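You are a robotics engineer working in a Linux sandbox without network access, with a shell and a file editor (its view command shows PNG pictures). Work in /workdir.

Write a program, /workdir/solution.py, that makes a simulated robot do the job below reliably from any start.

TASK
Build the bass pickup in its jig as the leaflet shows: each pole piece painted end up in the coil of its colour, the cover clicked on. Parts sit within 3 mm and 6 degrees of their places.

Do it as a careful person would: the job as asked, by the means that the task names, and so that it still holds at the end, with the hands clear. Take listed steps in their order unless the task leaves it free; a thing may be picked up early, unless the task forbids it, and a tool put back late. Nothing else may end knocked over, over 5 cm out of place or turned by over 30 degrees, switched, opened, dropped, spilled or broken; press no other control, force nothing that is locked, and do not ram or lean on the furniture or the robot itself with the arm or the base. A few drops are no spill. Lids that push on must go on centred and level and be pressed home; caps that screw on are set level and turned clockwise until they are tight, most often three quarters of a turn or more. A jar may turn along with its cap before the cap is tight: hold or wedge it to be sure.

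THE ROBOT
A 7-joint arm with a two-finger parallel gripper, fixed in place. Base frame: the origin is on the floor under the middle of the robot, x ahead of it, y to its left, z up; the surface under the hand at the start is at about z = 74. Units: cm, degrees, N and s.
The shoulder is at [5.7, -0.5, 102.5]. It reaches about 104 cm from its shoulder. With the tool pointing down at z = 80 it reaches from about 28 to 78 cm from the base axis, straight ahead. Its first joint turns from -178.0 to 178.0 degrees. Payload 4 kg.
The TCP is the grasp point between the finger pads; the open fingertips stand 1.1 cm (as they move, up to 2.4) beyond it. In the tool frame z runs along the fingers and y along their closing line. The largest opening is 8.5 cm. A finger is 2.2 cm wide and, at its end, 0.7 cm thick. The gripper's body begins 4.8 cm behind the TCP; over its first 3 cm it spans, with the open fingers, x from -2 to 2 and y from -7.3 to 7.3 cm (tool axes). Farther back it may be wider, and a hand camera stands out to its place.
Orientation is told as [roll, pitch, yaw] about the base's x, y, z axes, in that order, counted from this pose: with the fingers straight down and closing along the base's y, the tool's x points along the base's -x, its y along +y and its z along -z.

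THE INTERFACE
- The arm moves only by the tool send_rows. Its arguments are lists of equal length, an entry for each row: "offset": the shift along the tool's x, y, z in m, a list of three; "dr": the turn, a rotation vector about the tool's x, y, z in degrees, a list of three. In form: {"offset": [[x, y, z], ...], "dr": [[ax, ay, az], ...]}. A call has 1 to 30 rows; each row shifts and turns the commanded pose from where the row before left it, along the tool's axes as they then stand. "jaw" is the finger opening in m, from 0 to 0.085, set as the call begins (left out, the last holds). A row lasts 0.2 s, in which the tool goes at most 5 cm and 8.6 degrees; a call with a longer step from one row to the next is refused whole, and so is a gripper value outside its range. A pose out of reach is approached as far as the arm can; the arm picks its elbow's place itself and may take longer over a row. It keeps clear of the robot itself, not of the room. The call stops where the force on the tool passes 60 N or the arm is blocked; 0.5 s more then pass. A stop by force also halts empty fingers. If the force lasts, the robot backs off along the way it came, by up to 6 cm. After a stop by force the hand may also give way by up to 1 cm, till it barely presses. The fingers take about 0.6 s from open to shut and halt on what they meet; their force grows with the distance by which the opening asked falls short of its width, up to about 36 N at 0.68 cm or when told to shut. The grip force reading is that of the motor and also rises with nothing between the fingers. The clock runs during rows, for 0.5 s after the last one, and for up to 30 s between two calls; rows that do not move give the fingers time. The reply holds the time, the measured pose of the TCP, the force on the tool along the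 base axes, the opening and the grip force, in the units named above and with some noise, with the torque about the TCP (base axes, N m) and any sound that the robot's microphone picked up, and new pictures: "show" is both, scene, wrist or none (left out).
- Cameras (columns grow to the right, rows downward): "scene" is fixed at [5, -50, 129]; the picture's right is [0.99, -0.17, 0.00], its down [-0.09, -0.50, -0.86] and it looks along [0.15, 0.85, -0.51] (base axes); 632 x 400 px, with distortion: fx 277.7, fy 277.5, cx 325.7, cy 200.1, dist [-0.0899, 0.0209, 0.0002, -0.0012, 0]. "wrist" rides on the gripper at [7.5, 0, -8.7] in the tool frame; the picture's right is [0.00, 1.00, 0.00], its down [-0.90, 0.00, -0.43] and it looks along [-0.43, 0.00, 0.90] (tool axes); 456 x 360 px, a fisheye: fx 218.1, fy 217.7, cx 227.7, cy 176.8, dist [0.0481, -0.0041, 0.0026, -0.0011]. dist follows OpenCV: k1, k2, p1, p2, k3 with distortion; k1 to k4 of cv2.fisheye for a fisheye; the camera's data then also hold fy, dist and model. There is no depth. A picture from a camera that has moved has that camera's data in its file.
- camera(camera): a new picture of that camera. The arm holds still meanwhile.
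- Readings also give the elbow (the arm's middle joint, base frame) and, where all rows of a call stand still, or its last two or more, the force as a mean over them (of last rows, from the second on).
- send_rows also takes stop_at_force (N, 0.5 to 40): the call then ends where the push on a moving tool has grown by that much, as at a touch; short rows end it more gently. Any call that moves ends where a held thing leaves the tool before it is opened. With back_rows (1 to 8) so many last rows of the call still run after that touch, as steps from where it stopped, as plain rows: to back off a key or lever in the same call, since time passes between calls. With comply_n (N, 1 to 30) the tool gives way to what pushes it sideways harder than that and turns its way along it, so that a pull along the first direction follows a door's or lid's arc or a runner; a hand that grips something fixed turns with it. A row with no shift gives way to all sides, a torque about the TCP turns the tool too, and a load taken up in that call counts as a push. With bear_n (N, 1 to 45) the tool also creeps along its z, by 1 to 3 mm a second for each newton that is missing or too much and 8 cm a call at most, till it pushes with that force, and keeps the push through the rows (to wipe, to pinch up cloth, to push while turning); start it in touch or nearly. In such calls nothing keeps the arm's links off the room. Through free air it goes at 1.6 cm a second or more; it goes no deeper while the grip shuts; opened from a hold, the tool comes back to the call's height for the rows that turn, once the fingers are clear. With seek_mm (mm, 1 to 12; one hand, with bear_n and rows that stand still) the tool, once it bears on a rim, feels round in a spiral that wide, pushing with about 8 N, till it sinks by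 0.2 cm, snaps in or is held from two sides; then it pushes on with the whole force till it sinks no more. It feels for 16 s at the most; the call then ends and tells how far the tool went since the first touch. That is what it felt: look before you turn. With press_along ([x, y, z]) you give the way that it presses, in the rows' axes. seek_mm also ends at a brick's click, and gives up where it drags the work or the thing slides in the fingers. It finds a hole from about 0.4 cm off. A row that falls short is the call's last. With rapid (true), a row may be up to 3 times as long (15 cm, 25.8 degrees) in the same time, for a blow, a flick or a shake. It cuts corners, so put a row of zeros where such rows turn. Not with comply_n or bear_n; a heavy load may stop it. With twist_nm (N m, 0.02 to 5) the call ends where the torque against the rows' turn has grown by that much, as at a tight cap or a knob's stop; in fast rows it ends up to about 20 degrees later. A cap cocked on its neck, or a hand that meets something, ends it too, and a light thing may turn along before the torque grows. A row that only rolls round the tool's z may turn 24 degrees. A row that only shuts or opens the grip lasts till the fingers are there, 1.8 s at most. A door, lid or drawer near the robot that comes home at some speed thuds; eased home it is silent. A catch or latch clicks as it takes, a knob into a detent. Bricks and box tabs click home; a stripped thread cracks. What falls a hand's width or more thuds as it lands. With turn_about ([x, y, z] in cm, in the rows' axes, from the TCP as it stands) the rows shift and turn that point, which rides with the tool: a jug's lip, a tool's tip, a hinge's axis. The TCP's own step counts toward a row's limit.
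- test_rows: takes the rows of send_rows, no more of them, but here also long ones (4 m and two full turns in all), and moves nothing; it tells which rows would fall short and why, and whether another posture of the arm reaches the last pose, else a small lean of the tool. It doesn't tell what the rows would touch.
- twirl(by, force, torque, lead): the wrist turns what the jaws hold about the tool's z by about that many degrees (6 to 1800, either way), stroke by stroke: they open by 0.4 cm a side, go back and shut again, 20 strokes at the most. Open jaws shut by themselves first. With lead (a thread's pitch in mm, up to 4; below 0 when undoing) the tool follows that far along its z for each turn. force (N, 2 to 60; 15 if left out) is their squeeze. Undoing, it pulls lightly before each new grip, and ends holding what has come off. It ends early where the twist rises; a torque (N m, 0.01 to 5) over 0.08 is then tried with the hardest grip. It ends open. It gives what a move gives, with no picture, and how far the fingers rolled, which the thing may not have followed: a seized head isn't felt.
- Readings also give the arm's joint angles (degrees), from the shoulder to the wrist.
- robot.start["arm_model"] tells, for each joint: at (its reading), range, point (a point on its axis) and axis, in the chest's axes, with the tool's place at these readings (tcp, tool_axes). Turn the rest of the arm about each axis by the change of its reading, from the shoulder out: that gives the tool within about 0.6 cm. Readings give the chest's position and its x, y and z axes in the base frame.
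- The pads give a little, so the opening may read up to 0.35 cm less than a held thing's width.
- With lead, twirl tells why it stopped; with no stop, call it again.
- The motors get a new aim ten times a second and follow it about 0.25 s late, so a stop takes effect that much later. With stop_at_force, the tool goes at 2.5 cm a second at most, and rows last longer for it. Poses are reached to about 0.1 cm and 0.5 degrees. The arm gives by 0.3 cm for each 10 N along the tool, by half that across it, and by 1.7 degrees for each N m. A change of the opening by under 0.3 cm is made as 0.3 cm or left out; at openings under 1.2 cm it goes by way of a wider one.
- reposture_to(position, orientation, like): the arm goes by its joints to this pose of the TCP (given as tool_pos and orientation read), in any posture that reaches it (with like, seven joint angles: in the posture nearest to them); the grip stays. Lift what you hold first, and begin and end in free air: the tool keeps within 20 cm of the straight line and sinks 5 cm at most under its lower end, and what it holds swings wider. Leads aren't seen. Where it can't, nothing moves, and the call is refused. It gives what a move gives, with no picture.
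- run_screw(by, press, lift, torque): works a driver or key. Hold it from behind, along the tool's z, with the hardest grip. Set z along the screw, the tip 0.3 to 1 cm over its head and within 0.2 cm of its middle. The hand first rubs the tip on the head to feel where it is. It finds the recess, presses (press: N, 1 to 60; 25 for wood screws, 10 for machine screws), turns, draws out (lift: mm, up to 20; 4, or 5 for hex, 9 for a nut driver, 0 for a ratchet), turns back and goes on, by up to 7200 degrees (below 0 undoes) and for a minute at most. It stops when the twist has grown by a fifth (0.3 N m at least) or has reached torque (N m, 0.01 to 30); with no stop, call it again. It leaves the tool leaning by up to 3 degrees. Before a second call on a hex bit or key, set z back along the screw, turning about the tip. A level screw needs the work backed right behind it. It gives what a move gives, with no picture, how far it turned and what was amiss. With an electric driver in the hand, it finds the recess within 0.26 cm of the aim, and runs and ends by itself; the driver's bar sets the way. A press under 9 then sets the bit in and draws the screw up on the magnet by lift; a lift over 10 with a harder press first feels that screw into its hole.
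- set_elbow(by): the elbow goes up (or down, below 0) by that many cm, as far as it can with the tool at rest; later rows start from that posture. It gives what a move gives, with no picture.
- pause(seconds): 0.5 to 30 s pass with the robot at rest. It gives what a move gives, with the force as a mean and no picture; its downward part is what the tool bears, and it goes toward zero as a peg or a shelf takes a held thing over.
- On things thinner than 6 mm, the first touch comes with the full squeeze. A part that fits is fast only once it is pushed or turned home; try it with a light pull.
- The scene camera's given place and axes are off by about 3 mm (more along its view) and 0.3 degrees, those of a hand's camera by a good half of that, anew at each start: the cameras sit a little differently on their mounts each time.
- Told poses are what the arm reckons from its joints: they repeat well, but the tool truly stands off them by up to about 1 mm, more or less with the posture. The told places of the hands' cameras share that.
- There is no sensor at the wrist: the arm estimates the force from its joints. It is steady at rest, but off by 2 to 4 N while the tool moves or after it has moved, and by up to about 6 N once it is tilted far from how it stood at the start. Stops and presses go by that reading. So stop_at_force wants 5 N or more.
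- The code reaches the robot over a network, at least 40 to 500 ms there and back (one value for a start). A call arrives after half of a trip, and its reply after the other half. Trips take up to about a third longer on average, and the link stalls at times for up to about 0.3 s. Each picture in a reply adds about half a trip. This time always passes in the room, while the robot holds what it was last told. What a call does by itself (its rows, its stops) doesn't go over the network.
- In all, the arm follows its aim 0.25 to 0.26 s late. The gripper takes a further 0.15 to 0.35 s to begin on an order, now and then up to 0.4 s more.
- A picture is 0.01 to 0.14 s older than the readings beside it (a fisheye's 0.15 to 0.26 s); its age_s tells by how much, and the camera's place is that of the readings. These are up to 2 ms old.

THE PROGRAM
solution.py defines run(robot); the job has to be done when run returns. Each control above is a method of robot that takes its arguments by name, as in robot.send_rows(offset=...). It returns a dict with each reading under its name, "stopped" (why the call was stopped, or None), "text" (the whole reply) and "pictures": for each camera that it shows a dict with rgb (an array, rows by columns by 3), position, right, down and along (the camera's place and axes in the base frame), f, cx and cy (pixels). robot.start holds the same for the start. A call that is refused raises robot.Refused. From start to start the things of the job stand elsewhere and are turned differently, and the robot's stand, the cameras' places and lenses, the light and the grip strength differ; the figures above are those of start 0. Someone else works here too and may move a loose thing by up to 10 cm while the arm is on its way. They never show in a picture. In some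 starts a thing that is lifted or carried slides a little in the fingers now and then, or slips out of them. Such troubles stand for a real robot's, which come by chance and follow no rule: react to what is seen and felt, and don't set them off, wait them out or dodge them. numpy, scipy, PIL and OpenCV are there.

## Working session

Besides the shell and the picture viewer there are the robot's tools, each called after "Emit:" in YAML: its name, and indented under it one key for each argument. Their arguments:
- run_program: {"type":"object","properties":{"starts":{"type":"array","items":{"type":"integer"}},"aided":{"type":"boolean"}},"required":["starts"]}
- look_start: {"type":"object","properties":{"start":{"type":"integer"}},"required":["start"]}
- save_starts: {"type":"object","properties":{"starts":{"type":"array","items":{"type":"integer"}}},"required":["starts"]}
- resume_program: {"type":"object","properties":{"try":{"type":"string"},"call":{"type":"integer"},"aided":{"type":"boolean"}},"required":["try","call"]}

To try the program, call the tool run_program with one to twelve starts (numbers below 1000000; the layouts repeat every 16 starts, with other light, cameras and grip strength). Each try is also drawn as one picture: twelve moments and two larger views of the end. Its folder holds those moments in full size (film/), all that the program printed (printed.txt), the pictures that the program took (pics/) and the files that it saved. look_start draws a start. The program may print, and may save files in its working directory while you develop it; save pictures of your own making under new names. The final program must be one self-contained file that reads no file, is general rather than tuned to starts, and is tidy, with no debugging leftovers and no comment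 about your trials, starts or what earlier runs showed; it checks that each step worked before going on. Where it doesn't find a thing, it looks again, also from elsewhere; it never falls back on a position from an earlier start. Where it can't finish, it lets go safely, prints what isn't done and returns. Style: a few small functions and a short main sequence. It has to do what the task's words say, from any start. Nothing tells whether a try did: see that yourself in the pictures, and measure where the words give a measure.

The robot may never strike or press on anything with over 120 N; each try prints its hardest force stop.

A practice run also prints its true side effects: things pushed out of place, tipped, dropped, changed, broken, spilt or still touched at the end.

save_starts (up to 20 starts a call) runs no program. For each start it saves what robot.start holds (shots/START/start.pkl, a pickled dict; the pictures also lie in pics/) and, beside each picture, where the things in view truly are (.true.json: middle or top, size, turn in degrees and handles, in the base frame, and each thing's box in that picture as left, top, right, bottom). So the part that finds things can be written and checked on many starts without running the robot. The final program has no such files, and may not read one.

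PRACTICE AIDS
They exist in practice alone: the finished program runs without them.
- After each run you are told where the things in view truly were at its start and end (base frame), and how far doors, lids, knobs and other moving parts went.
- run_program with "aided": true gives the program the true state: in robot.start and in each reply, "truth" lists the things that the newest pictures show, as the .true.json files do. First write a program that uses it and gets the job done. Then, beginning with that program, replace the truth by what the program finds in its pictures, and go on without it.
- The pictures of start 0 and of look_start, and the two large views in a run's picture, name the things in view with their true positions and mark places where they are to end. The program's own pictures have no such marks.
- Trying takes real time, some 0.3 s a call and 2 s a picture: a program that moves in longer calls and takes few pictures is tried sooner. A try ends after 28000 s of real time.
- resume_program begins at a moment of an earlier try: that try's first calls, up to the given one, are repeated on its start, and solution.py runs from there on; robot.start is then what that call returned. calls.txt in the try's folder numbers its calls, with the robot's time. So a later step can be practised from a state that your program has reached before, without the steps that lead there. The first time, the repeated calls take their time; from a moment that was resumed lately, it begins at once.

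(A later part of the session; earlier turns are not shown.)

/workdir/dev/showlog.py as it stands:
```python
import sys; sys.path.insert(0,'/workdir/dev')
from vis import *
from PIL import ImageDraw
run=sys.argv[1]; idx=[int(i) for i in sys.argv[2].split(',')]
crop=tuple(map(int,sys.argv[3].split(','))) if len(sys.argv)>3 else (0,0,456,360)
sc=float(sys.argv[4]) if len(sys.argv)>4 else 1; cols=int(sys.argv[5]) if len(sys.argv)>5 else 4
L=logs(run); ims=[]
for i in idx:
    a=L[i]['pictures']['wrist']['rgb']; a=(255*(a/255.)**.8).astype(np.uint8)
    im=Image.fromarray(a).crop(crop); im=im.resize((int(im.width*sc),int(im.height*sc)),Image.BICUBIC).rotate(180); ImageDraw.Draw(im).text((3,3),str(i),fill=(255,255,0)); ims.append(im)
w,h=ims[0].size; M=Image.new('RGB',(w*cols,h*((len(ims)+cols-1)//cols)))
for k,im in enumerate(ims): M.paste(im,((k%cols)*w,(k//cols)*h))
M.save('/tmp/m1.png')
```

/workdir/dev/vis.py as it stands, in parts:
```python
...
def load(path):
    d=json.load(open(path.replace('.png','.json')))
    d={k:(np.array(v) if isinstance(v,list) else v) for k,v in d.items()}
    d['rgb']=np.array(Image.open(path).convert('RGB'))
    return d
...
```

```bash
cd /workdir/dev && python3 showlog.py 022_start103 115,118,166,192 130,60,330,220 2 4; cat replay.py; cat vis.py
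```

```text
"""replay(run, hooks): runs the try's own program on its logged replies; hooks: name -> f(args, kwargs, result, index)"""
import pickle,os,sys,io,contextlib
class End(BaseException): pass
class Robot:
    class Refused(Exception): pass
    def __init__(s,L): s.L=L; s.i=0; s.start=L[0]
    def __getattr__(s,n):
        def g(**k):
            s.i+=1
            if s.i>=len(s.L): raise End()
            return s.L[s.i]
        return g
def replay(run,hooks,src=None):
    d=f'/workdir/runs/{run}/'; L=pickle.load(open(d+'log.pkl','rb'))
    code=open(src or d+'solution.py').read().split('# ---- development trace')[0]
    G={'__name__':'m'}; exec(code,G); rb=Robot(L)
    for n,h in hooks.items():
        def w(*a,_f=G[n],_h=h,**k):
            r=_f(*a,**k); _h(a,k,r,rb.i); return r
        G[n]=w
    try: G['run'](rb)
    except End: pass
    return L,G
import numpy as np, cv2, json, pickle
from PIL import Image
from scipy.spatial.transform import Rotation as Rot
def load(path):
    d=json.load(open(path.replace('.png','.json')))
    d={k:(np.array(v) if isinstance(v,list) else v) for k,v in d.items()}
    d['rgb']=np.array(Image.open(path).convert('RGB'))
    return d
def camT(p):
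    T=np.eye(4); T[:3,:3]=Rot.from_matrix(np.c_[p['right'],p['down'],p['along']]).as_matrix(); T[:3,3]=p['position']; return T
def proj(p,X,T=None):
    T=camT(p) if T is None else T
    c=(np.asarray(X,float)-T[:3,3])@T[:3,:3]
    r=np.hypot(c[...,0],c[...,1])+1e-12; th=np.arctan2(r,c[...,2]); k=p['dist']; t2=th*th
    d=th*(1+t2*(k[0]+t2*(k[1]+t2*(k[2]+t2*k[3]))))/r
    return np.stack([p['f']*d*c[...,0]+p['cx'],p['fy']*d*c[...,1]+p['cy']],-1)
def ortho(p,c,z,half,res,T=None):
    xs=c[0]+np.arange(half[0],-half[0],-res); ys=c[1]+np.arange(half[1],-half[1],-res)
    X=np.stack(np.broadcast_arrays(xs[:,None],ys[None],z),-1)
    uv=proj(p,X,T).astype(np.float32)
    return cv2.remap(p['rgb'],uv[...,0],uv[...,1],cv2.INTER_CUBIC)
def grid(im,res,step=1.0):
    im=im.copy(); h,w=im.shape[:2]; n=int(round(step/res))
    for i in range((h//2)%n,h,n): im[i,::4]=(255,255,0)
    for j in range((w//2)%n,w,n): im[::4,j]=(255,255,0)
    return im

from scipy.optimize import least_squares
from scipy.ndimage import map_coordinates, gaussian_filter, gaussian_filter1d
def pose(v):
    T=np.eye(4); T[:3,:3]=Rot.from_rotvec(v[3:6],degrees=True).as_matrix(); T[:3,3]=v[:3]; return T
def ap(T,X): return np.asarray(X,float)@T[:3,:3].T+T[:3,3]
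def ring(c,r,n=24):
    a=np.arange(n)*2*np.pi/n; d=np.c_[np.cos(a),np.sin(a),0*a]
    return np.asarray(c)+r*d, d
def edges(p,feat,T,X,N,reach=3.):
    """feature falls along N"""
    uv=proj(p,X,T); tan=proj(p,X+0.01*np.cross([0,0,1],N),T)-uv
    n=np.c_[tan[:,1],-tan[:,0]]; n/=np.linalg.norm(n,axis=1)[:,None]
    n*=np.sign(((proj(p,X+0.01*N,T)-uv)*n).sum(1))[:,None]
    s=np.arange(-reach,reach+.01,.25)
    q=uv[:,None]+s[None,:,None]*n[:,None]
    prof=map_coordinates(feat,[q[...,1],q[...,0]],order=3,mode='nearest')
    g=-gaussian_filter1d(prof,2.5,axis=1,order=1,mode='nearest')*4
    k=np.clip(g.argmax(1),1,len(s)-2); i=np.arange(len(k))
    a,b,c=g[i,k-1],g[i,k],g[i,k+1]
    d=s[k]+.25*np.clip(.5*(a-c)/np.minimum(a-2*b+c,-1e-9),-1,1)
    return uv+d[:,None]*n,n,b
def feature(p,kind):
    r,g,b=np.moveaxis(p['rgb'].astype(float),-1,0)
    return {'red':r-g,'blue':b-r,'R':r,'B':b,'lum':(r+g)/2,'gold':(r+g)/2-b}[kind]
def logs(run):
    L=pickle.load(open(f'/workdir/runs/{run}/log.pkl','rb')); return L
```

View /tmp/m1.png

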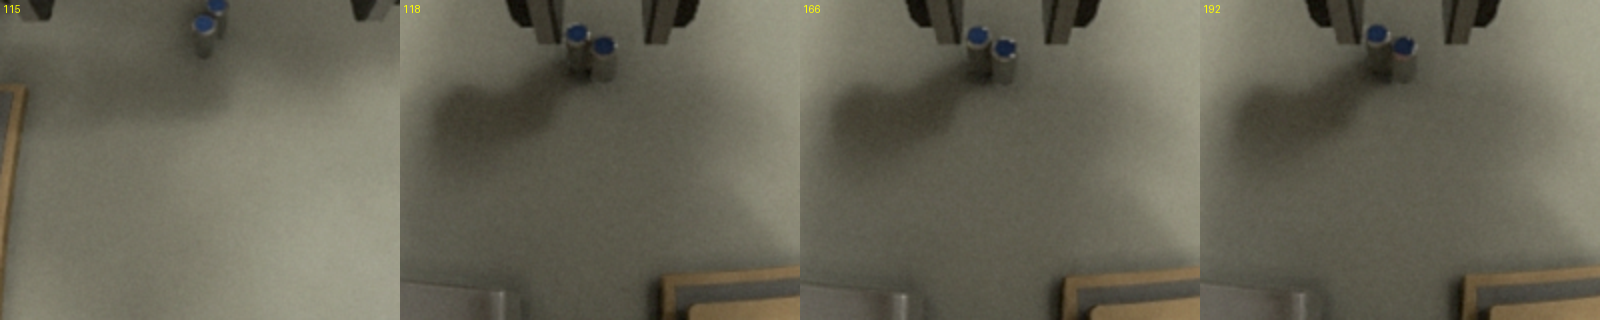

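```bash
cd /workdir/dev && cat judge.py; ls ../runs | sed 's/_.*//' | uniq -c; for r in 017 019 020 021 022; do python3 judge.py $r; done 2>&1 | cut -c1-200
```

```text
import sys,pickle,glob,numpy as np
for d in sorted(glob.glob(f'/workdir/runs/{sys.argv[1]}_*'),key=lambda d:int(d.split('start')[1])):
    try: L=pickle.load(open(d+'/log.pkl','rb'))
    except Exception as e: print(d,e); continue
    T=[r['truth'] for r in L if r.get('truth') and r.get('pictures')]
    msg=[]
    if T:
        jig=[np.array(t['centre']) for tt in T for t in tt if t['name']=='pickup base plate'][-1]
        last=T[-1]; n=0
        for t in last:
            c=np.array(t['centre'])-jig*(1,1,0)
            if 'pole piece' in t['name']:
                side=1 if 'blue' in t['name'] else -1
                e=min(np.linalg.norm(c-(side*1.135,y,77.95)) for y in (-2.88,-.96,.96,2.88))
                if e<.25 and t['tilt']<5: n+=1
                else: msg.append(f"{t['name'][:4]}P {t['centre']} t{t['tilt']}")
            for k,goal in (('blue pickup coil',(1.135,0,77.6)),('red pickup coil',(-1.135,0,77.6)),('pickup cover',(0,0,77.75))):
                if t['name']==k:
                    if np.linalg.norm(c-goal)<.2 and t['tilt']<4: n+=1
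                    else: msg.append(f"{k} {t['centre']} t{t['tilt']}")
    slips=[(i,r['tag'].split('<')[-1][:9],L[i-1].get('width')) for i,r in enumerate(L) if r.get('stopped') and ('left the tool' in r['stopped'] or 'inject' in r['stopped']) and not r['tag'].startswith('press')]
    snap=[(i,max(x.get('ft_force',[0,0,0])[2] for x in L[max(i-3,0):i+1])) for i,r in enumerate(L) if 'snap' in str(r.get('heard',''))]
    tr=open(d+'/trace.txt').read()
    print(d.split('/')[-1],'OK' if T and n==11 and snap else 'FAIL' if T else '?',n if T else '','t=%d'%L[-1]['time'],'calls',len(L),'slips',slips,'snap',snap,'seeks',sum('since the first touch' in r.get('text','') for r in L),'miss',tr.count('close_on  -> False'),'ins-',tr.count('insert  -> False'),'oor',tr.count('out of reach'),*msg,[l for l in open(d+'/printed.txt') if 'Not fin' in l or 'Error' in l])
      1 002
      1 003
      1 004
      1 005
      1 006
      1 007
      8 008
      8 009
      1 010
      1 011
      1 012
      1 013
      6 014
      5 015
      5 016
      2 017
      6 018
      3 019
     12 020
      8 021
      6 022
017_start48 FAIL 4 t=1078 calls 506 slips [(73, 'fill_coil', 0.96), (162, 'fill_coil', 0.96), (413, 'fill_coil', 0.96), (502, 'fill_coil', 0.96)] snap [] seeks 2 miss 5 ins- 2 oor 0 red P [57.6, 3.5, 
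017_start49 FAIL 4 t=1275 calls 588 slips [(63, 'fill_coil', 0.97), (164, 'fill_coil', 0.97), (251, 'fill_coil', 0.92), (340, 'fill_coil', 0.97)] snap [] seeks 4 miss 5 ins- 4 oor 0 red P [67.1, -2.9,
019_start36 FAIL 0 t=44 calls 14 slips [] snap [] seeks 0 miss 0 ins- 0 oor 0 red pickup coil [58.7, -30.0, 75.5] t0 blue pickup coil [54.4, -19.8, 75.3] t12 pickup cover [71.3, -24.2, 75.6] t0 []
019_start54 FAIL 0 t=80 calls 35 slips [(24, 'pick_loos', 6.36)] snap [] seeks 0 miss 1 ins- 0 oor 0 red pickup coil [63.5, -31.5, 75.5] t0 red P [68.0, 15.0, 75.8] t0 red P [68.0, 3.0, 75.8] t0 blue 
019_start60 FAIL 0 t=41 calls 16 slips [] snap [] seeks 0 miss 0 ins- 0 oor 0 red pickup coil [63.5, -26.5, 75.5] t0 blue pickup coil [69.5, -27.5, 75.5] t0 pickup cover [79.8, -25.2, 75.6] t0 []
020_start64 OK 11 t=463 calls 212 slips [] snap [(207, 23.3)] seeks 4 miss 0 ins- 0 oor 0 []
020_start65 OK 11 t=417 calls 221 slips [(185, 'mount_cov', 5.08)] snap [(216, 15.3)] seeks 1 miss 0 ins- 0 oor 0 []
020_start66 FAIL 10 t=434 calls 220 slips [] snap [] seeks 2 miss 5 ins- 0 oor 0 pickup cover [66.0, -9.3, 75.5] t16 ['Not finished: the cover is not on\n']
020_start67 OK 11 t=419 calls 209 slips [] snap [(205, 13.0)] seeks 3 miss 0 ins- 0 oor 0 []
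020_start68 OK 11 t=431 calls 225 slips [(42, 'mount_coi', 1.17)] snap [(221, 13.3)] seeks 2 miss 0 ins- 0 oor 0 []
020_start69 OK 11 t=459 calls 233 slips [] snap [(228, 17.8)] seeks 4 miss 0 ins- 3 oor 0 []
020_start70 OK 11 t=407 calls 225 slips [] snap [(221, 20.5)] seeks 2 miss 0 ins- 0 oor 0 []
020_start71 OK 11 t=451 calls 207 slips [] snap [(203, 12.8)] seeks 2 miss 0 ins- 0 oor 0 []
020_start72 OK 11 t=392 calls 206 slips [] snap [(202, 16.8)] seeks 1 miss 0 ins- 0 oor 0 []
020_start73 OK 11 t=525 calls 220 slips [] snap [(215, 20.3)] seeks 2 miss 0 ins- 1 oor 0 []
020_start74 OK 11 t=404 calls 223 slips [] snap [(219, 19.7)] seeks 2 miss 0 ins- 0 oor 0 []
020_start76 OK 11 t=420 calls 211 slips [] snap [(207, 16.8)] seeks 4 miss 0 ins- 1 oor 0 []
021_start66 OK 11 t=553 calls 267 slips [] snap [(262, 16.0)] seeks 4 miss 0 ins- 3 oor 0 []
021_start75 OK 11 t=481 calls 213 slips [] snap [(208, 14.9)] seeks 5 miss 0 ins- 0 oor 0 []
021_start77 OK 11 t=401 calls 215 slips [] snap [(211, 18.3)] seeks 3 miss 0 ins- 0 oor 0 []
021_start78 OK 11 t=403 calls 205 slips [] snap [(201, 17.5)] seeks 0 miss 0 ins- 0 oor 0 []
021_start79 OK 11 t=431 calls 219 slips [(21, 'mount_coi', 2.12)] snap [(215, 15.8)] seeks 1 miss 0 ins- 0 oor 0 []
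021_start82 OK 11 t=416 calls 217 slips [] snap [(213, 18.8)] seeks 0 miss 0 ins- 0 oor 0 []
021_start86 OK 11 t=540 calls 223 slips [] snap [(218, 19.0)] seeks 3 miss 0 ins- 0 oor 0 []
021_start92 OK 11 t=484 calls 226 slips [] snap [(222, 14.6)] seeks 1 miss 0 ins- 0 oor 0 []
022_start96 OK 11 t=1174 calls 492 slips [(61, 'fill_coil', 0.94), (196, 'fill_coil', 0.94), (285, 'fill_coil', 0.91), (400, 'fill_coil', 0.94)] snap [(487, 20.0)] seeks 7 miss 0 ins- 0 oor 0 []
022_start97 FAIL 0 t=161 calls 61 slips [(21, 'mount_coi', 2.08)] snap [] seeks 0 miss 0 ins- 0 oor 0 red pickup coil [60.1, -13.3, 75.1] t24 red P [63.8, 25.7, 75.8] t0 red P [62.7, 13.7, 75.8] t0 re
022_start99 OK 11 t=1158 calls 563 slips [(106, 'fill_coil', 0.97), (213, 'fill_coil', 0.97), (300, 'fill_coil', 0.97), (389, 'fill_coil', 0.92)] snap [(558, 17.1)] seeks 5 miss 0 ins- 0 oor 0 []
022_start100 OK 11 t=883 calls 400 slips [(80, 'fill_coil', 0.96), (313, 'fill_coil', 0.96)] snap [(396, 15.7)] seeks 1 miss 2 ins- 0 oor 0 []
022_start101 OK 11 t=1020 calls 476 slips [(61, 'fill_coil', 0.92), (210, 'fill_coil', 0.96), (327, 'fill_coil', 0.96), (344, 'move_pole', 2.11)] snap [(471, 23.1)] seeks 1 miss 1 ins- 0 oor 0 []
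022_start103 FAIL 3 t=804 calls 353 slips [(64, 'fill_coil', 0.97), (142, 'fill_coil', 0.97)] snap [] seeks 0 miss 0 ins- 0 oor 0 red P [58.0, 15.0, 75.8] t0 red P [58.0, 3.0, 75.8] t0 red P [64.0, 11
```

```bash
cd /workdir/runs && grep -l "held thing left" */trace.txt */calls.txt 2>/dev/null | sort -u | while read f; do echo $f $(grep "held thing left" $f | cut -d' ' -f1,2 | tr '\n' ';'); done
```

```text
013_start7/trace.txt 204 press_cover<mount_cover;
014_start32/trace.txt 41 look<carry_in<mount_coil;54 look<set_pole;
014_start33/trace.txt 198 press_cover<mount_cover;
014_start34/trace.txt 161 look<set_pole;
014_start36/trace.txt 240 press_cover<mount_cover;
016_start42/trace.txt 170 ;
019_start54/trace.txt 24 jaws<close_on<pick_loose;
020_start64/trace.txt 208 press_cover<mount_cover;
020_start65/trace.txt 185 carry_in<mount_cover;217 press_cover<mount_cover;
020_start68/trace.txt 42 look<carry_in<mount_coil;
020_start69/trace.txt 229 press_cover<mount_cover;
020_start73/trace.txt 216 press_cover<mount_cover;
021_start66/trace.txt 263 press_cover<mount_cover;
021_start75/trace.txt 209 press_cover<mount_cover;
021_start79/trace.txt 21 look<carry_in<mount_coil;
021_start86/trace.txt 219 press_cover<mount_cover;
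021_start92/trace.txt 213 press_cover<mount_cover;214 press_cover<mount_cover;
022_start101/trace.txt 344 jaws<close_on<move_pole;472 press_cover<mount_cover;
022_start96/trace.txt 488 press_cover<mount_cover;
022_start97/trace.txt 21 look<carry_in<mount_coil;
022_start99/trace.txt 559 press_cover<mount_cover;
```

```bash
cd /workdir/dev && for r in 020_start69 021_start66 020_start73 020_start76; do echo == $r; grep -B4 "insert  -> False" ../runs/$r/trace.txt | grep -v "^    fit\|^--" | cut -c1-250; done
```

```text
== 020_start69
54 insert<carry_in<mount_coil  [69.85, 3.15, 81.21] [0.7, 0.2, 90.1] F [-0.2, 1.9, 0.1] w 2.08 t 122.4
55 insert<carry_in<mount_coil  [69.83, 3.12, 80.73] [0.7, 0.2, 90.1] F [0.1, 1.3, 1.6] w 2.08 t 125.9 stopped in row 13: the force on the tool changed by as much as was asked; the commanded pose now lies on the r
56 insert<carry_in<mount_coil  [70.1, 2.1, 80.76] [1.0, 0.1, 90.2] F [1.2, 1.9, 2.8] w 2.08 t 140.7 the tool went since the first touch: [0.25, -1.0, 0.01]
    insert  -> False
60 insert<carry_in<mount_coil  [69.79, 3.1, 81.15] [-0.7, 0.0, 90.1] F [1.0, 0.9, 0.3] w 2.08 t 144.9
61 insert<carry_in<mount_coil  [69.83, 3.09, 80.7] [-0.7, 0.0, 90.1] F [1.2, 1.5, 1.3] w 2.08 t 148.2 stopped in row 13: the force on the tool changed by as much as was asked; the commanded pose now lies on the r
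62 insert<carry_in<mount_coil  [69.79, 2.95, 80.69] [-1.0, -0.6, 91.2] F [-0.2, 1.5, 0.0] w 2.08 t 155.7 the tool went since the first touch: [-0.05, -0.12, 0.01] stopped in row 3: it sank and bears again, or is held from two sides; the commanded pos
    insert  -> False
64 insert<carry_in<mount_coil  [69.93, 3.16, 81.2] [4.4, -0.3, 90.1] F [1.0, 0.5, -1.0] w 2.08 t 158.0
65 insert<carry_in<mount_coil  [69.99, 3.17, 80.92] [4.3, -0.2, 90.2] F [1.3, 0.7, 0.4] w 2.08 t 160.9 stopped in row 11: the force on the tool changed by as much as was asked; the commanded pose now lies on the r
66 insert<carry_in<mount_coil  [70.2, 3.16, 80.83] [4.5, 0.0, 89.6] F [-0.9, 0.5, 0.1] w 2.08 t 169.6 the tool went since the first touch: [0.21, -0.01, -0.08] stopped in row 3: it sank and bears again, or is held from two sides; the commanded pose i
    insert  -> False
== 021_start66
217 insert<carry_in<mount_cover  [66.1, 2.72, 81.89] [0.0, -4.5, 90.4] F [2.5, -1.7, 4.3] w 5.09 t 441.3
218 insert<carry_in<mount_cover  [66.13, 2.73, 81.89] [0.0, -4.4, 90.4] F [2.1, -0.8, 2.9] w 5.09 t 443.6 stopped in row 8: the force on the tool changed by as much as was asked; the commanded pose now lies on the ro
219 insert<carry_in<mount_cover  [65.97, 2.06, 81.18] [0.0, -4.7, 91.1] F [1.8, -0.2, 3.4] w 5.09 t 453.6 the tool went since the first touch: [-0.09, -0.69, -0.72] stopped in row 3: it sank and bears again, or is held from two sides; the commanded p
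    insert  -> False
223 insert<carry_in<mount_cover  [66.08, 2.71, 81.86] [0.1, -4.4, 90.6] F [2.7, 0.6, 2.9] w 5.09 t 458.1
224 insert<carry_in<mount_cover  [66.11, 2.73, 81.86] [0.1, -4.3, 90.6] F [1.0, 0.2, 1.3] w 5.09 t 460.3 stopped in row 8: the force on the tool changed by as much as was asked; the commanded pose now lies on the ro
225 insert<carry_in<mount_cover  [65.78, 2.02, 81.21] [0.4, -3.3, 90.0] F [2.9, -0.6, 1.4] w 5.09 t 474.4 the tool went since the first touch: [-0.33, -0.71, -0.65] stopped in row 3: it sank and bears again, or is held from two sides; the commanded p
    insert  -> False
229 insert<carry_in<mount_cover  [66.1, 2.92, 82.03] [-0.5, 0.1, 90.1] F [2.6, 0.2, 4.4] w 5.09 t 478.8
230 insert<carry_in<mount_cover  [66.07, 2.92, 81.95] [-0.5, 0.3, 90.2] F [2.8, 0.7, 0.6] w 5.09 t 481.6 stopped in row 10: the force on the tool changed by as much as was asked; the commanded pose now lies on the r
231 insert<carry_in<mount_cover  [65.79, 2.4, 81.25] [-0.5, -0.1, 90.4] F [2.8, -1.1, 1.4] w 5.09 t 490.5 the tool went since the first touch: [-0.31, -0.53, -0.69] stopped in row 3: it sank and bears again, or is held from two sides; the commanded p
    insert  -> False
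== 020_start73
    search cover -> (60.87 -1.94 81.19 yaw 90.8 tilt 0.3) 
196 insert<carry_in<mount_cover  [61.04, -2.09, 81.66] [-0.2, 0.3, 90.2] F [0.8, 1.0, 0.3] w 5.07 t 457.4
197 insert<carry_in<mount_cover  [61.1, -2.08, 80.43] [-0.4, 0.2, 90.2] F [0.2, 1.7, 3.3] w 5.07 t 463.4
    insert  -> False
== 020_start76
186 insert<carry_in<mount_cover  [70.97, -6.42, 81.74] [-7.3, 15.1, 89.1] F [-0.5, -2.4, 0.9] w 5.17 t 372.4
187 insert<carry_in<mount_cover  [70.98, -6.4, 81.37] [-7.3, 15.1, 89.1] F [0.3, -0.9, 1.2] w 5.17 t 375.5 stopped in row 12: the force on the tool changed by as much as was asked; the commanded pose now lies on the r
188 insert<carry_in<mount_cover  [70.8, -6.66, 80.6] [-7.7, 15.6, 89.1] F [-0.6, -2.1, 1.3] w 5.17 t 382.7 the tool went since the first touch: [-0.19, -0.26, -0.75] stopped in row 3: it sank and bears again, or is held from two sides; the commanded 
    insert  -> False
```

```bash
cd /workdir/dev && python3 brief.py 020_start69 30 75 -v | cut -c1-700; echo; python3 brief.py 021_start66 195 262 -v | cut -c1-900
```

```text
32 look<carry_in<mount_coil 72.06 1.09 82.24 w 2.11   | search blue coil -> (72.11 3.07 80.42 yaw 90.1 tilt 0.1) ; fit blue coil -> (72.08 3.22 80.28 yaw 89.7 tilt 3.1) 0.93 [blue coil [72.1, 3.0, 79.8] -90 t1]
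34 insert<carry_in<mount_co 72.23 1.07 80.73 w 2.11   | insert  -> True [blue coil [72.1, 2.9, 78.2] -90 t2]
35 jaws<let_go<carry_in 72.19 1.06 80.81 w 3.07   |  [blue coil [72.1, 2.9, 77.6] -90 t0]
38 look<view<inspect 72.04 8.68 83.73 w 8.48   | search blue coil -> (72.13 3.15 78.24 yaw -89.9 tilt 0.0) ; fit blue coil -> (72.06 3.07 78.22 yaw -89.6 tilt 0.9) 0.99 ; inspect blue coil -> True ; carry_in blue coil -> True
39 look<view<measure_loose 56.84 -16.35 86.98 w 8.48   | search red coil -> (63.61 -16.41 75.40 yaw 85.0 tilt 0.0) ; search red coil -> (63.61 -16.41 76.10 yaw 85.0 tilt 0.0) ; search red coil -> (63.61 -16.41 76.80 yaw 85.0 tilt 0.0) ; search red coil -> (63.61 -16.41 77.50 yaw 85.0 tilt 0.0) ; search red coil -> (63.61 -16.41 78.20 yaw 85.0 tilt 0.0) ; search red coil -> (63.61 -16.62 78.90 yaw 85.0 tilt 0.0) ; search red coil -> (63.61 -16.83 79.60 yaw 85.0 tilt 0.0) ; search red coil -> (63.61 -17.04 80.30 yaw 85.0 tilt 0.0) ; fit red coil -> (63.53 -16.36 76.14 yaw 85.9 tilt 0.3) 1.00 ; fit red coil -> (63.53 -16.36 76.14 yaw 85.9 tilt 0.3) 1.00 ; fit red coil -> (63.53 -16.36 76.14 yaw
44 look<view<measure_loose 54.5 -16.08 83.19 w 8.48   | fit red coil -> (63.53 -16.41 76.15 yaw 86.0 tilt 0.3) 0.99 ; best_grip  -> (63.54 -16.41 77.92 yaw -94.0 tilt 0.3) 3.32
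47 look<pick_loose<mount_co 63.51 -16.37 80.4 w 3.33   | fit red coil -> (63.57 -16.41 76.16 yaw 85.9 tilt 0.1) 0.99
49 jaws<close_on<pick_loose 63.51 -16.4 77.81 w 2.08   | close_on  -> True ; pick_loose red coil -> (0.01 -0.05 1.65 yaw -179.9 tilt 0.2)
53 look<carry_in<mount_coil 69.78 3.15 81.93 w 2.08   | search red coil -> (69.86 3.13 80.28 yaw 90.0 tilt 0.1) ; fit red coil -> (69.80 3.19 80.26 yaw 90.2 tilt 1.1) 0.84 [red coil [69.8, 3.1, 79.6] -90 t0]
55 insert<carry_in<mount_co 69.83 3.12 80.73 w 2.08 row 13: the force on the tool   |  [red coil [69.8, 3.0, 78.4] -90 t1]
56 insert<carry_in<mount_co 70.1 2.1 80.76 w 2.08   | insert  -> False [red coil [70.0, 2.0, 78.4] -90 t2]
59 look<carry_in<mount_coil 69.85 3.02 81.88 w 2.08   | search red coil -> (69.84 3.04 80.21 yaw 90.2 tilt 0.5) ; fit red coil -> (69.82 3.01 80.26 yaw 90.1 tilt 2.0) 0.83 [red coil [70.0, 2.0, 80.8] -90 t2]
61 insert<carry_in<mount_co 69.83 3.09 80.7 w 2.08 row 13: the force on the tool   | 
62 insert<carry_in<mount_co 69.79 2.95 80.69 w 2.08 row 3: it sank and bears again  | insert  -> False
63 look<carry_in<mount_coil 69.88 3.11 82.07 w 2.08   | search red coil -> (69.93 3.09 80.45 yaw 90.2 tilt 0.1) ; fit red coil -> (69.95 3.08 80.47 yaw 90.2 tilt 5.0) 0.83
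65 insert<carry_in<mount_co 69.99 3.17 80.92 w 2.08 row 11: the force on the tool   | 
66 insert<carry_in<mount_co 70.2 3.16 80.83 w 2.08 row 3: it sank and bears again  | insert  -> False
67 jaws<let_go<carry_in 70.21 3.17 80.83 w 3.04   |  [red coil [69.9, 3.0, 77.6] -90 t0]
70 look<view<inspect 69.89 8.6 83.74 w 8.48   | search red coil -> (69.86 3.15 78.24 yaw -89.9 tilt 0.0) ; fit red coil -> (69.91 3.07 78.19 yaw -90.2 tilt 1.9) 0.98 ; inspect red coil -> True ; carry_in red coil -> True

195 shove<pick_loose<mount_c 65.71 -9.32 80.42 w 2.04   | shove cover -> None ; pick_loose cover -> None [cover [71.9, -8.4, 75.4] -180 t12] [blueP [67.2, 2.1, 77.9] -90 t0]
197 look<view<measure_loose 59.47 -9.0 87.0 w 8.52   | search cover -> (70.01 -8.25 75.40 yaw 0.0 tilt 0.0) 0.50 ; search cover -> (70.01 -8.25 76.10 yaw 0.0 tilt 0.0) 0.53 ; search cover -> (70.01 -6.25 76.80 yaw 85.0 tilt 0.0) 0.44 ; search cover -> (69.61 -8.25 77.50 yaw 0.0 tilt 0.0) 0.47 ; search cover -> (69.61 -8.25 78.20 yaw 0.0 tilt 0.0) 0.33 ; search cover -> (67.61 -8.25 78.90 yaw 0.0 tilt 0.0) 0.32 ; search cover -> (68.01 -4.65 79.60 yaw 0.0 tilt 0.0) 0.29 ; search cover -> (66.01 -5.05 80.30 yaw 0.0 tilt 0.0) 0.26 ; fit cover -> (70.00 -8.18 76.44 yaw 0.0 tilt 12.1) 0.73 ; fit cover -> (70.00 -8.18 76.45 yaw 0.0 tilt 12.2) 0.73 ; fit cover -> (69.96 -6.20 76.20 yaw 89.7 tilt 6.0) 0.34 ; fit cover -> (69.99 -8.18 76.47 yaw 0.0 tilt 12.3) 0.73 ; fit cover -> (69.99 -8.18 76.48 yaw 0.0 tilt 12.4) 0.73 ; fit cover -> (68.05 -8.16 76.75 yaw -0.6 tilt 13.9) 0.52 ; fit cover -> (6
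199 look<view<measure_loose 64.95 -4.26 83.41 w 8.52   | fit cover -> (70.04 -8.23 76.28 yaw 0.2 tilt 11.4) 0.68 ; best_grip  -> 67.15 (72.22 -7.98 77.45 yaw -0.8 tilt 12.3) 5.80 ; best_grip  -> 1.00 (76.77 -8.36 77.84 yaw 0.2 tilt 3.0) 2.04 ; best_grip  -> 71.02 (64.04 -8.43 77.49 yaw 0.2 tilt 0.2) 5.80 ; best_grip  -> 0.00 (63.20 -8.43 77.80 yaw 0.2 tilt 0.0) 2.04 ; best_grip  -> -4.30 (76.04 -7.97 77.45 yaw 0.2 tilt 11.4) 6.30 ; best_grip  -> 220.14 (70.03 -3.65 77.05 yaw -89.8 tilt 0.0) 3.64 ; best_grip  -> -4.30 (70.06 -13.99 77.45 yaw 0.2 tilt 11.4) 6.30 ; best_grip  -> 1.50 (70.06 -13.16 78.66 yaw -89.8 tilt 0.0) 3.64 ; best_grip  -> 83.30 (72.02 -1.98 77.46 yaw 0.2 tilt 11.4) 6.30
204 shove<pick_loose<mount_c 69.7 -8.44 80.28 w 2.09   | shove cover -> None ; pick_loose cover -> None [cover [75.9, -8.1, 75.3] 179 t10]
206 look<view<measure_loose 63.55 -8.23 86.99 w 8.52   | search cover -> (74.04 -7.83 75.40 yaw 0.0 tilt 0.0) 0.55 ; search cover -> (74.04 -7.83 76.10 yaw 0.0 tilt 0.0) 0.55 ; search cover -> (73.64 -7.83 76.80 yaw 0.0 tilt 0.0) 0.47 ; search cover -> (73.64 -7.83 77.50 yaw 0.0 tilt 0.0) 0.50 ; search cover -> (71.64 -7.83 78.20 yaw 0.0 tilt 0.0) 0.35 ; search cover -> (71.64 -7.83 78.90 yaw 0.0 tilt 0.0) 0.31 ; search cover -> (72.84 -2.63 79.60 yaw 95.0 tilt 0.0) 0.26 ; search cover -> (72.84 -2.63 80.30 yaw 95.0 tilt 0.0) 0.29 ; fit cover -> (73.96 -7.88 76.40 yaw -0.4 tilt 11.3) 0.73 ; fit cover -> (73.96 -7.88 76.41 yaw -0.4 tilt 11.3) 0.73 ; fit cover -> (73.96 -7.88 76.42 yaw -0.4 tilt 11.4) 0.73 ; fit cover -> (73.96 -7.88 76.42 yaw -0.4 tilt 11.5) 0.73 ; fit cover -> (72.02 -7.88 76.46 yaw -0.2 tilt 13.0) 0.54 ; fit cover -> (72.02 -7.88 76.49 yaw -0.2 tilt 13.3) 0.55 ; fit cov
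208 look<view<measure_loose 68.98 -3.96 83.37 w 8.52   | fit cover -> (74.04 -7.92 76.33 yaw -0.5 tilt 10.0) 0.68 ; best_grip  -> -4.31 (74.05 -7.71 77.51 yaw -0.5 tilt 10.0) 6.30
210 look<pick_loose<mount_co 74.04 -7.28 79.98 w 6.31   | fit cover -> (74.05 -7.90 76.27 yaw -0.6 tilt 10.4) 0.66
212 jaws<close_on<pick_loose 74.12 -7.71 77.52 w 5.09   | close_on  -> True ; pick_loose cover -> (-0.04 -0.03 1.27 yaw -0.1 tilt 0.1)
216 look<carry_in<mount_cove 66.06 2.96 82.69 w 5.09   | search cover -> (66.19 2.91 81.42 yaw -90.0 tilt 0.2) 0.41 ; fit cover -> (66.05 3.05 81.37 yaw -90.3 tilt 4.1) 0.54 [cover [66.1, 1.1, 80.5] 90 t1]
218 insert<carry_in<mount_co 66.13 2.73 81.89 w 5.09 row 8: the force on the tool c  |  [cover [66.1, 1.1, 79.6] 90 t4]
219 insert<carry_in<mount_co 65.97 2.06 81.18 w 5.09 row 3: it sank and bears again  | insert  -> False [cover [66.0, 0.4, 78.8] 91 t4]
222 look<carry_in<mount_cove 66.08 2.83 82.63 w 5.09   | search cover -> (66.16 2.91 81.32 yaw -89.6 tilt 0.1) 0.34 ; fit cover -> (66.09 3.06 81.16 yaw -89.8 tilt 1.3) 0.41 [cover [66.1, 0.4, 80.9] 91 t4]
224 insert<carry_in<mount_co 66.11 2.73 81.86 w 5.09 row 8: the force on the tool c  |  [blueP [67.3, 5.8, 77.9] -87 t1]
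225 insert<carry_in<mount_co 65.78 2.02 81.21 w 5.09 row 3: it sank and bears again  | insert  -> False
228 look<carry_in<mount_cove 66.09 2.76 82.59 w 5.09   | search cover -> (66.18 3.24 81.28 yaw -89.6 tilt 0.5) 0.32 ; fit cover -> (66.09 2.94 81.33 yaw -89.2 tilt 4.4) 0.55 [cover [66.1, 1.1, 80.2] 90 t4]
230 insert<carry_in<mount_co 66.07 2.92 81.95 w 5.09 row 10: the force on the tool   | 
231 insert<carry_in<mount_co 65.79 2.4 81.25 w 5.09 row 3: it sank and bears again  | insert  -> False [cover [65.8, 0.6, 79.0] 90 t3]
232 jaws<let_go<carry_in 65.8 2.4 81.25 w 6.05   |  [cover [65.9, 0.5, 78.5] 90 t9]
234 look<view<inspect 66.09 8.43 84.17 w 8.52   | search cover -> (65.72 2.47 78.70 yaw -84.7 tilt 0.0) 0.39 ; fit cover -> (65.87 2.36 79.20 yaw -89.9 tilt 6.8) 0.45 ; inspect cover -> False ; carry_in cover -> False [blue coil [67.1, 2.9, 77.6] 89 t0] [blueP [67.1, 0.0, 77.9] -91 t0]
235 look<view<measure_loose 59.31 2.5 87.09 w 8.52   | search cover -> (65.79 -4.30 75.40 yaw 95.0 tilt 0.0) 0.39 ; search cover -> (65.79 -1.90 76.10 yaw 95.0 tilt 0.0) 0.47 ; search cover -> (65.79 -1.90 76.80 yaw 90.0 tilt 0.0) 0.57 ; search cover -> (65.79 0.10 77.50 yaw 90.0 tilt 0.0) 0.62 ; search cover -> (65.79 0.50 78.20 yaw 90.0 tilt 0.0) 0.68 ; search cover -> (65.79 0.50 78.90 yaw 90.0 tilt 0.0) 0.71 ; search cover -> (65.79 0.50 79.60 yaw 90.0 tilt 0.0) 0.68 ; search cover -> (65.79 0.50 80.30 yaw 90.0 tilt 0.0) 0.63 ; fit cover -> (65.90 -3.31 78.58 yaw 90.3 tilt 14.5) 0.55 ; fit cover -> (65.89 -1.45 79.06 yaw 90.5 tilt 8.7) 0.67 ; fit cover -> (65.89 -1.45 79.07 yaw 90.5 tilt 8.5) 0.67 ; fit cover -> (65.88 0.45 79.37 yaw 90.4 tilt 9.0) 0.99 ; fit cover -> (65.88 0.45 79.37 yaw 90.4 tilt 9.0) 0.99 ; fit cover -> (65.88 0.45 79.37 yaw 90.4 tilt 9.0) 0.99 ; fit cover ->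 (65
237 look<view<measure_loose 56.88 0.37 86.4 w 8.52   | fit cover -> (65.85 0.43 79.36 yaw 90.5 tilt 8.7) 0.89 ; best_grip  -> -3.81 (65.86 0.25 80.55 yaw -89.5 tilt 8.7) 6.30
239 look<pick_loose<mount_co 65.89 -0.12 82.97 w 6.31   | fit cover -> (65.84 0.39 79.37 yaw 90.4 tilt 8.5) 0.90
241 jaws<close_on<pick_loose 65.92 0.24 80.62 w 5.09   | close_on  -> True ; pick_loose cover -> (0.04 0.08 1.25 yaw 179.7 tilt 0.1)
245 look<carry_in<mount_cove 66.13 3.01 82.63 w 5.09   | search cover -> (66.35 3.08 81.38 yaw 90.2 tilt 0.2) 0.54 ; fit cover -> (66.14 2.98 81.36 yaw 90.2 tilt 0.5) 0.81 [cover [66.2, 3.0, 80.5] 90 t1] [redP [64.8, 5.8, 77.9] -90 t0]
247 insert<carry_in<mount_co 66.08 3.08 81.29 w 5.09 row 12: the force on the tool   |  [cover [66.1, 3.0, 79.1] 90 t0] [red coil [64.8, 2.9, 77.6] 90 t0]
248 insert<carry_in<mount_co 66.02 3.01 80.43 w 5.09 row 3: it sank and bears again  | insert  -> True [redP [64.8, 3.9, 77.9] -90 t0] [cover [66.1, 3.0, 78.3] 90 t1]
249 jaws<let_go<carry_in 66.03 3.03 80.44 w 6.05   |  [cover [66.0, 2.9, 77.9] 90 t0]
252 look<view<inspect 65.98 8.49 84.21 w 8.52   | search cover -> (66.12 2.88 78.70 yaw -89.7 tilt 0.0) 0.68 ; fit cover -> (65.98 2.93 78.74 yaw -89.4 tilt 1.1) 0.70 ; inspect cover -> True ; carry_in cover -> True
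262 press_cover<mount_cover 66.23 3.02 80.74 w 4.25  snap | 
```

```bash
cd /workdir/dev && awk '/^19[7-9] |^20[6-9] |^21[0-6] /{p=1} /^200 |^217 /{p=0} p' ../runs/021_start66/trace.txt | grep -v search | cut -c1-130; python3 showlog.py 021_start66 206,207,208,210,216,222 0,0,456,360 1 3
```

```text
197 look<view<measure_loose P [59.47, -9.0, 87.0] [0.0, 0.0, 179.8] F [3.0, -1.3, -0.5] w 8.52 t 396.0
    fit cover -> (70.00 -8.18 76.44 yaw 0.0 tilt 12.1) 0.73
    fit cover -> (70.00 -8.18 76.45 yaw 0.0 tilt 12.2) 0.73
    fit cover -> (69.96 -6.20 76.20 yaw 89.7 tilt 6.0) 0.34
    fit cover -> (69.99 -8.18 76.47 yaw 0.0 tilt 12.3) 0.73
    fit cover -> (69.99 -8.18 76.48 yaw 0.0 tilt 12.4) 0.73
    fit cover -> (68.05 -8.16 76.75 yaw -0.6 tilt 13.9) 0.52
    fit cover -> (68.08 -4.89 79.75 yaw 0.6 tilt 39.3) 0.22
    fit cover -> (66.01 -5.05 80.52 yaw 1.1 tilt 3.9) 0.23
198 look<view<measure_loose P [65.02, -12.15, 83.43] [0.0, -0.1, 179.8] F [2.3, -0.8, -0.1] w 8.52 t 398.6
199 look<view<measure_loose P [64.95, -4.26, 83.41] [0.0, -0.1, -179.8] F [1.2, -0.8, 0.4] w 8.52 t 400.2
    fit cover -> (70.04 -8.23 76.28 yaw 0.2 tilt 11.4) 0.68
    best_grip  -> 67.15 (72.22 -7.98 77.45 yaw -0.8 tilt 12.3) 5.80
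    best_grip  -> 1.00 (76.77 -8.36 77.84 yaw 0.2 tilt 3.0) 2.04
    best_grip  -> 71.02 (64.04 -8.43 77.49 yaw 0.2 tilt 0.2) 5.80
    best_grip  -> 0.00 (63.20 -8.43 77.80 yaw 0.2 tilt 0.0) 2.04
    best_grip  -> -4.30 (76.04 -7.97 77.45 yaw 0.2 tilt 11.4) 6.30
    best_grip  -> 220.14 (70.03 -3.65 77.05 yaw -89.8 tilt 0.0) 3.64
    best_grip  -> -4.30 (70.06 -13.99 77.45 yaw 0.2 tilt 11.4) 6.30
    best_grip  -> 1.50 (70.06 -13.16 78.66 yaw -89.8 tilt 0.0) 3.64
    best_grip  -> 83.30 (72.02 -1.98 77.46 yaw 0.2 tilt 11.4) 6.30
206 look<view<measure_loose P [63.55, -8.23, 86.99] [0.1, 0.3, -179.9] F [3.3, -1.1, -0.3] w 8.52 t 419.9
    fit cover -> (73.96 -7.88 76.40 yaw -0.4 tilt 11.3) 0.73
    fit cover -> (73.96 -7.88 76.41 yaw -0.4 tilt 11.3) 0.73
    fit cover -> (73.96 -7.88 76.42 yaw -0.4 tilt 11.4) 0.73
    fit cover -> (73.96 -7.88 76.42 yaw -0.4 tilt 11.5) 0.73
    fit cover -> (72.02 -7.88 76.46 yaw -0.2 tilt 13.0) 0.54
    fit cover -> (72.02 -7.88 76.49 yaw -0.2 tilt 13.3) 0.55
    fit cover -> (72.63 -2.51 78.17 yaw 96.1 tilt 30.8) 0.17
    fit cover -> (72.62 -2.40 79.19 yaw 95.4 tilt 19.6) 0.17
207 look<view<measure_loose P [68.94, -11.84, 83.36] [0.1, 0.3, -179.9] F [0.5, -1.5, -0.4] w 8.52 t 422.4
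208 look<view<measure_loose P [68.98, -3.96, 83.37] [-0.1, -0.1, 180.0] F [3.4, 0.7, 1.5] w 8.52 t 424.0
    fit cover -> (74.04 -7.92 76.33 yaw -0.5 tilt 10.0) 0.68
    best_grip  -> -4.31 (74.05 -7.71 77.51 yaw -0.5 tilt 10.0) 6.30
209 look<pick_loose<mount_cover  [74.03, -7.28, 83.29] [10.0, -0.7, 179.5] F [2.2, 0.5, -0.1] w 8.52 t 425.9
210 look<pick_loose<mount_cover P [74.04, -7.28, 79.98] [10.1, -0.6, 179.5] F [1.5, -1.8, 0.1] w 6.31 t 427.1
    fit cover -> (74.05 -7.90 76.27 yaw -0.6 tilt 10.4) 0.66
211 close_on<pick_loose<mount_cover  [74.11, -7.72, 77.49] [10.3, -1.3, 179.5] F [3.8, -1.0, 0.8] w 6.31 t 429.8
212 jaws<close_on<pick_loose  [74.12, -7.71, 77.52] [10.3, -1.2, 179.3] F [3.2, -0.1, 0.8] w 5.09 t 431.7
    close_on  -> True
    pick_loose cover -> (-0.04 -0.03 1.27 yaw -0.1 tilt 0.1)
213 carry_in<mount_cover  [74.17, -7.21, 79.93] [10.3, -1.2, 179.3] F [4.7, -0.9, -0.8] w 5.09 t 433.0
214 look<carry_in<mount_cover  [74.08, -7.27, 83.2] [10.3, -1.2, 179.3] F [3.0, -2.6, -0.2] w 5.09 t 434.6
215 look<carry_in<mount_cover  [66.03, 2.91, 83.37] [0.1, -0.1, 89.9] F [1.3, -0.2, 0.9] w 5.09 t 438.7
216 look<carry_in<mount_cover P [66.06, 2.96, 82.69] [0.1, -0.1, 89.9] F [2.2, -0.5, -0.7] w 5.09 t 440.0
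    fit cover -> (66.05 3.05 81.37 yaw -90.3 tilt 4.1) 0.54
```

View /tmp/m1.png

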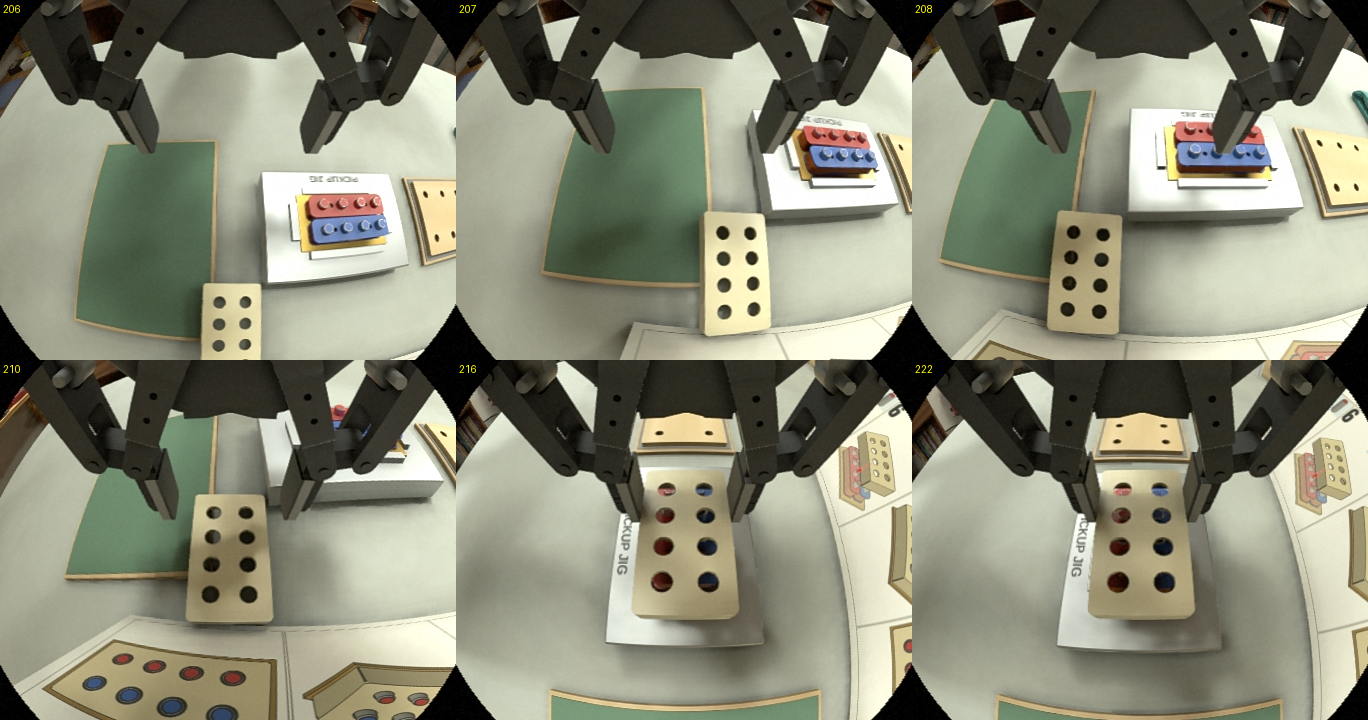

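```bash
cd /workdir/dev && cat t7.py; cat cdrop.py | head -50; python3 - <<'E'
import pickle,glob
for d in sorted(glob.glob('/workdir/runs/018_*')):
    L=pickle.load(open(d+'/log.pkl','rb')); last={}
    for i,r in enumerate(L):
        for t in r.get('truth',[]):
            if ('coil' in t['name'] and 'pickup' in t['name'] or 'cover' in t['name']) and t['tilt']>45 and r.get('pictures'): print(d[-8:],i,r.get('tag'),t['name'],t['centre'],t['yaw'],t['tilt'])
E
```

```text
import sys,pickle,time; sys.path.insert(0,'/workdir/dev')
from sol import *
NAMES={COVER:'pickup cover',BLUE_COIL:'blue pickup coil',RED_COIL:'red pickup coil'}
def cases():
    for s,idx in ((50,[19,32,47]),(51,[19,32,45]),(52,[19,34,47]),(55,[19,32,45])):
        d=f'/workdir/runs/018_start{s}/'; L=pickle.load(open(d+'log.pkl','rb')); white,mount,pl=pickle.load(open(d+'state.pkl','rb'))
        white=np.median([r for r in L if r.get('tag','').endswith('overview')][1]['pictures']['wrist']['rgb'][40:300,60:400],axis=(0,1))
        for n,i in enumerate(idx):
            shots=[Shot(L[k],white,mount) for k in (i,i+1)]
            for part in (COVER,BLUE_COIL,RED_COIL):
                t=[t for t in L[i+1]['truth'] if t['name']==NAMES[part]]
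                if t and all(sh.sees(sh.project(np.array(t[0]['centre'])+[(0,0,.7),(2,2,0),(-2,2,0),(2,-2,0),(-2,-2,0)])).all() for sh in shots): yield s,i,part,shots,t[0]
if __name__=='__main__':
  for s,i,part,shots,t in cases():
    t0=time.time()
    c=np.array(t['centre'])
    res=[search(shots[0],part,frame((c[0]+3,c[1]-3,TABLE+h)),9) for h in np.arange(1.4,6.4,.7)]
    pose,score=max(res,key=lambda r:r[1])
    p1,s1=fit(shots[:1],part,pose,(.5,.5,.6,12,6,4)); p2,s2=fit(shots,part,p1,(.5,.5,.6,12,6,4))
    mid=apply(p2,(0,0,-part.size[2]/2))
    print(s,i,part.name,c,t['yaw'],t['tilt'],'| score %.2f z %.1f'%(score,pose[2,3]),'share %.2f %.2f'%(s1,s2),'err',(mid-c).round(2),'tilt %.0f'%np.degrees(np.arccos(p2[2,2])),'%.1fs'%(time.time()-t0))


def run(robot):
    arm, places = Arm(robot), {}
    rng = np.random.default_rng(int(robot.start['pictures']['wrist']['rgb'].sum()))
    overview(arm, places, SURVEYS[0])
    locate(arm, places, RACK, measure_rack)
    locate(arm, places, PLATE, measure_plate)
    pickle.dump((arm.white, arm.mount, {p.name: T for p, T in places.items()}), open('state.pkl', 'wb'))
    for part in (COVER, BLUE_COIL, RED_COIL):
        held = None
        for _ in range(3):
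            if held is None: held = pick_loose(arm, places, part)
        if held is None: continue
        seat = seat_of(places, part); seat = seat @ frame(turn=(0, 0, 0 if (seat @ inv(held))[1, 0] < 0 else 180))
        goal = raised(seat, 2.3) @ inv(held); goal[2, 3] = CLEAR
        arm.move(raised(arm.aim, CLEAR - arm.aim[2, 3]))
        f = rng.uniform(.1, .7) if part is not COVER else rng.uniform(0, .3)
        a, b = (np.r_[p[:3, 3], yaw_and_lean(p)] for p in (arm.aim, goal)); m = a + f * (b - a)
        arm.move(hand(m[:3], m[3], m[4:]))
        arm.move(goal, jaw=min(arm.opening / 100 + .025, .085))
        drop_view(arm, m[:3] * (1, 1, 0) + (0, 0, 77))
def drop_view(arm, p):
    for d in (-4, 4): arm.view(p + (0, 2 + d, 0), 180, 6, 8)
import pickle
_start55 45 look<view<drop_view red pickup coil [57.2, -21.3, 77.0] -59.0 76
_start55 46 look<view<drop_view red pickup coil [57.2, -21.3, 77.0] -59.0 76
```

```bash
cd /workdir/dev && python3 showlog.py 018_start55 45,46 100,20,360,280 2.5 2
```

```text
(no output)
```

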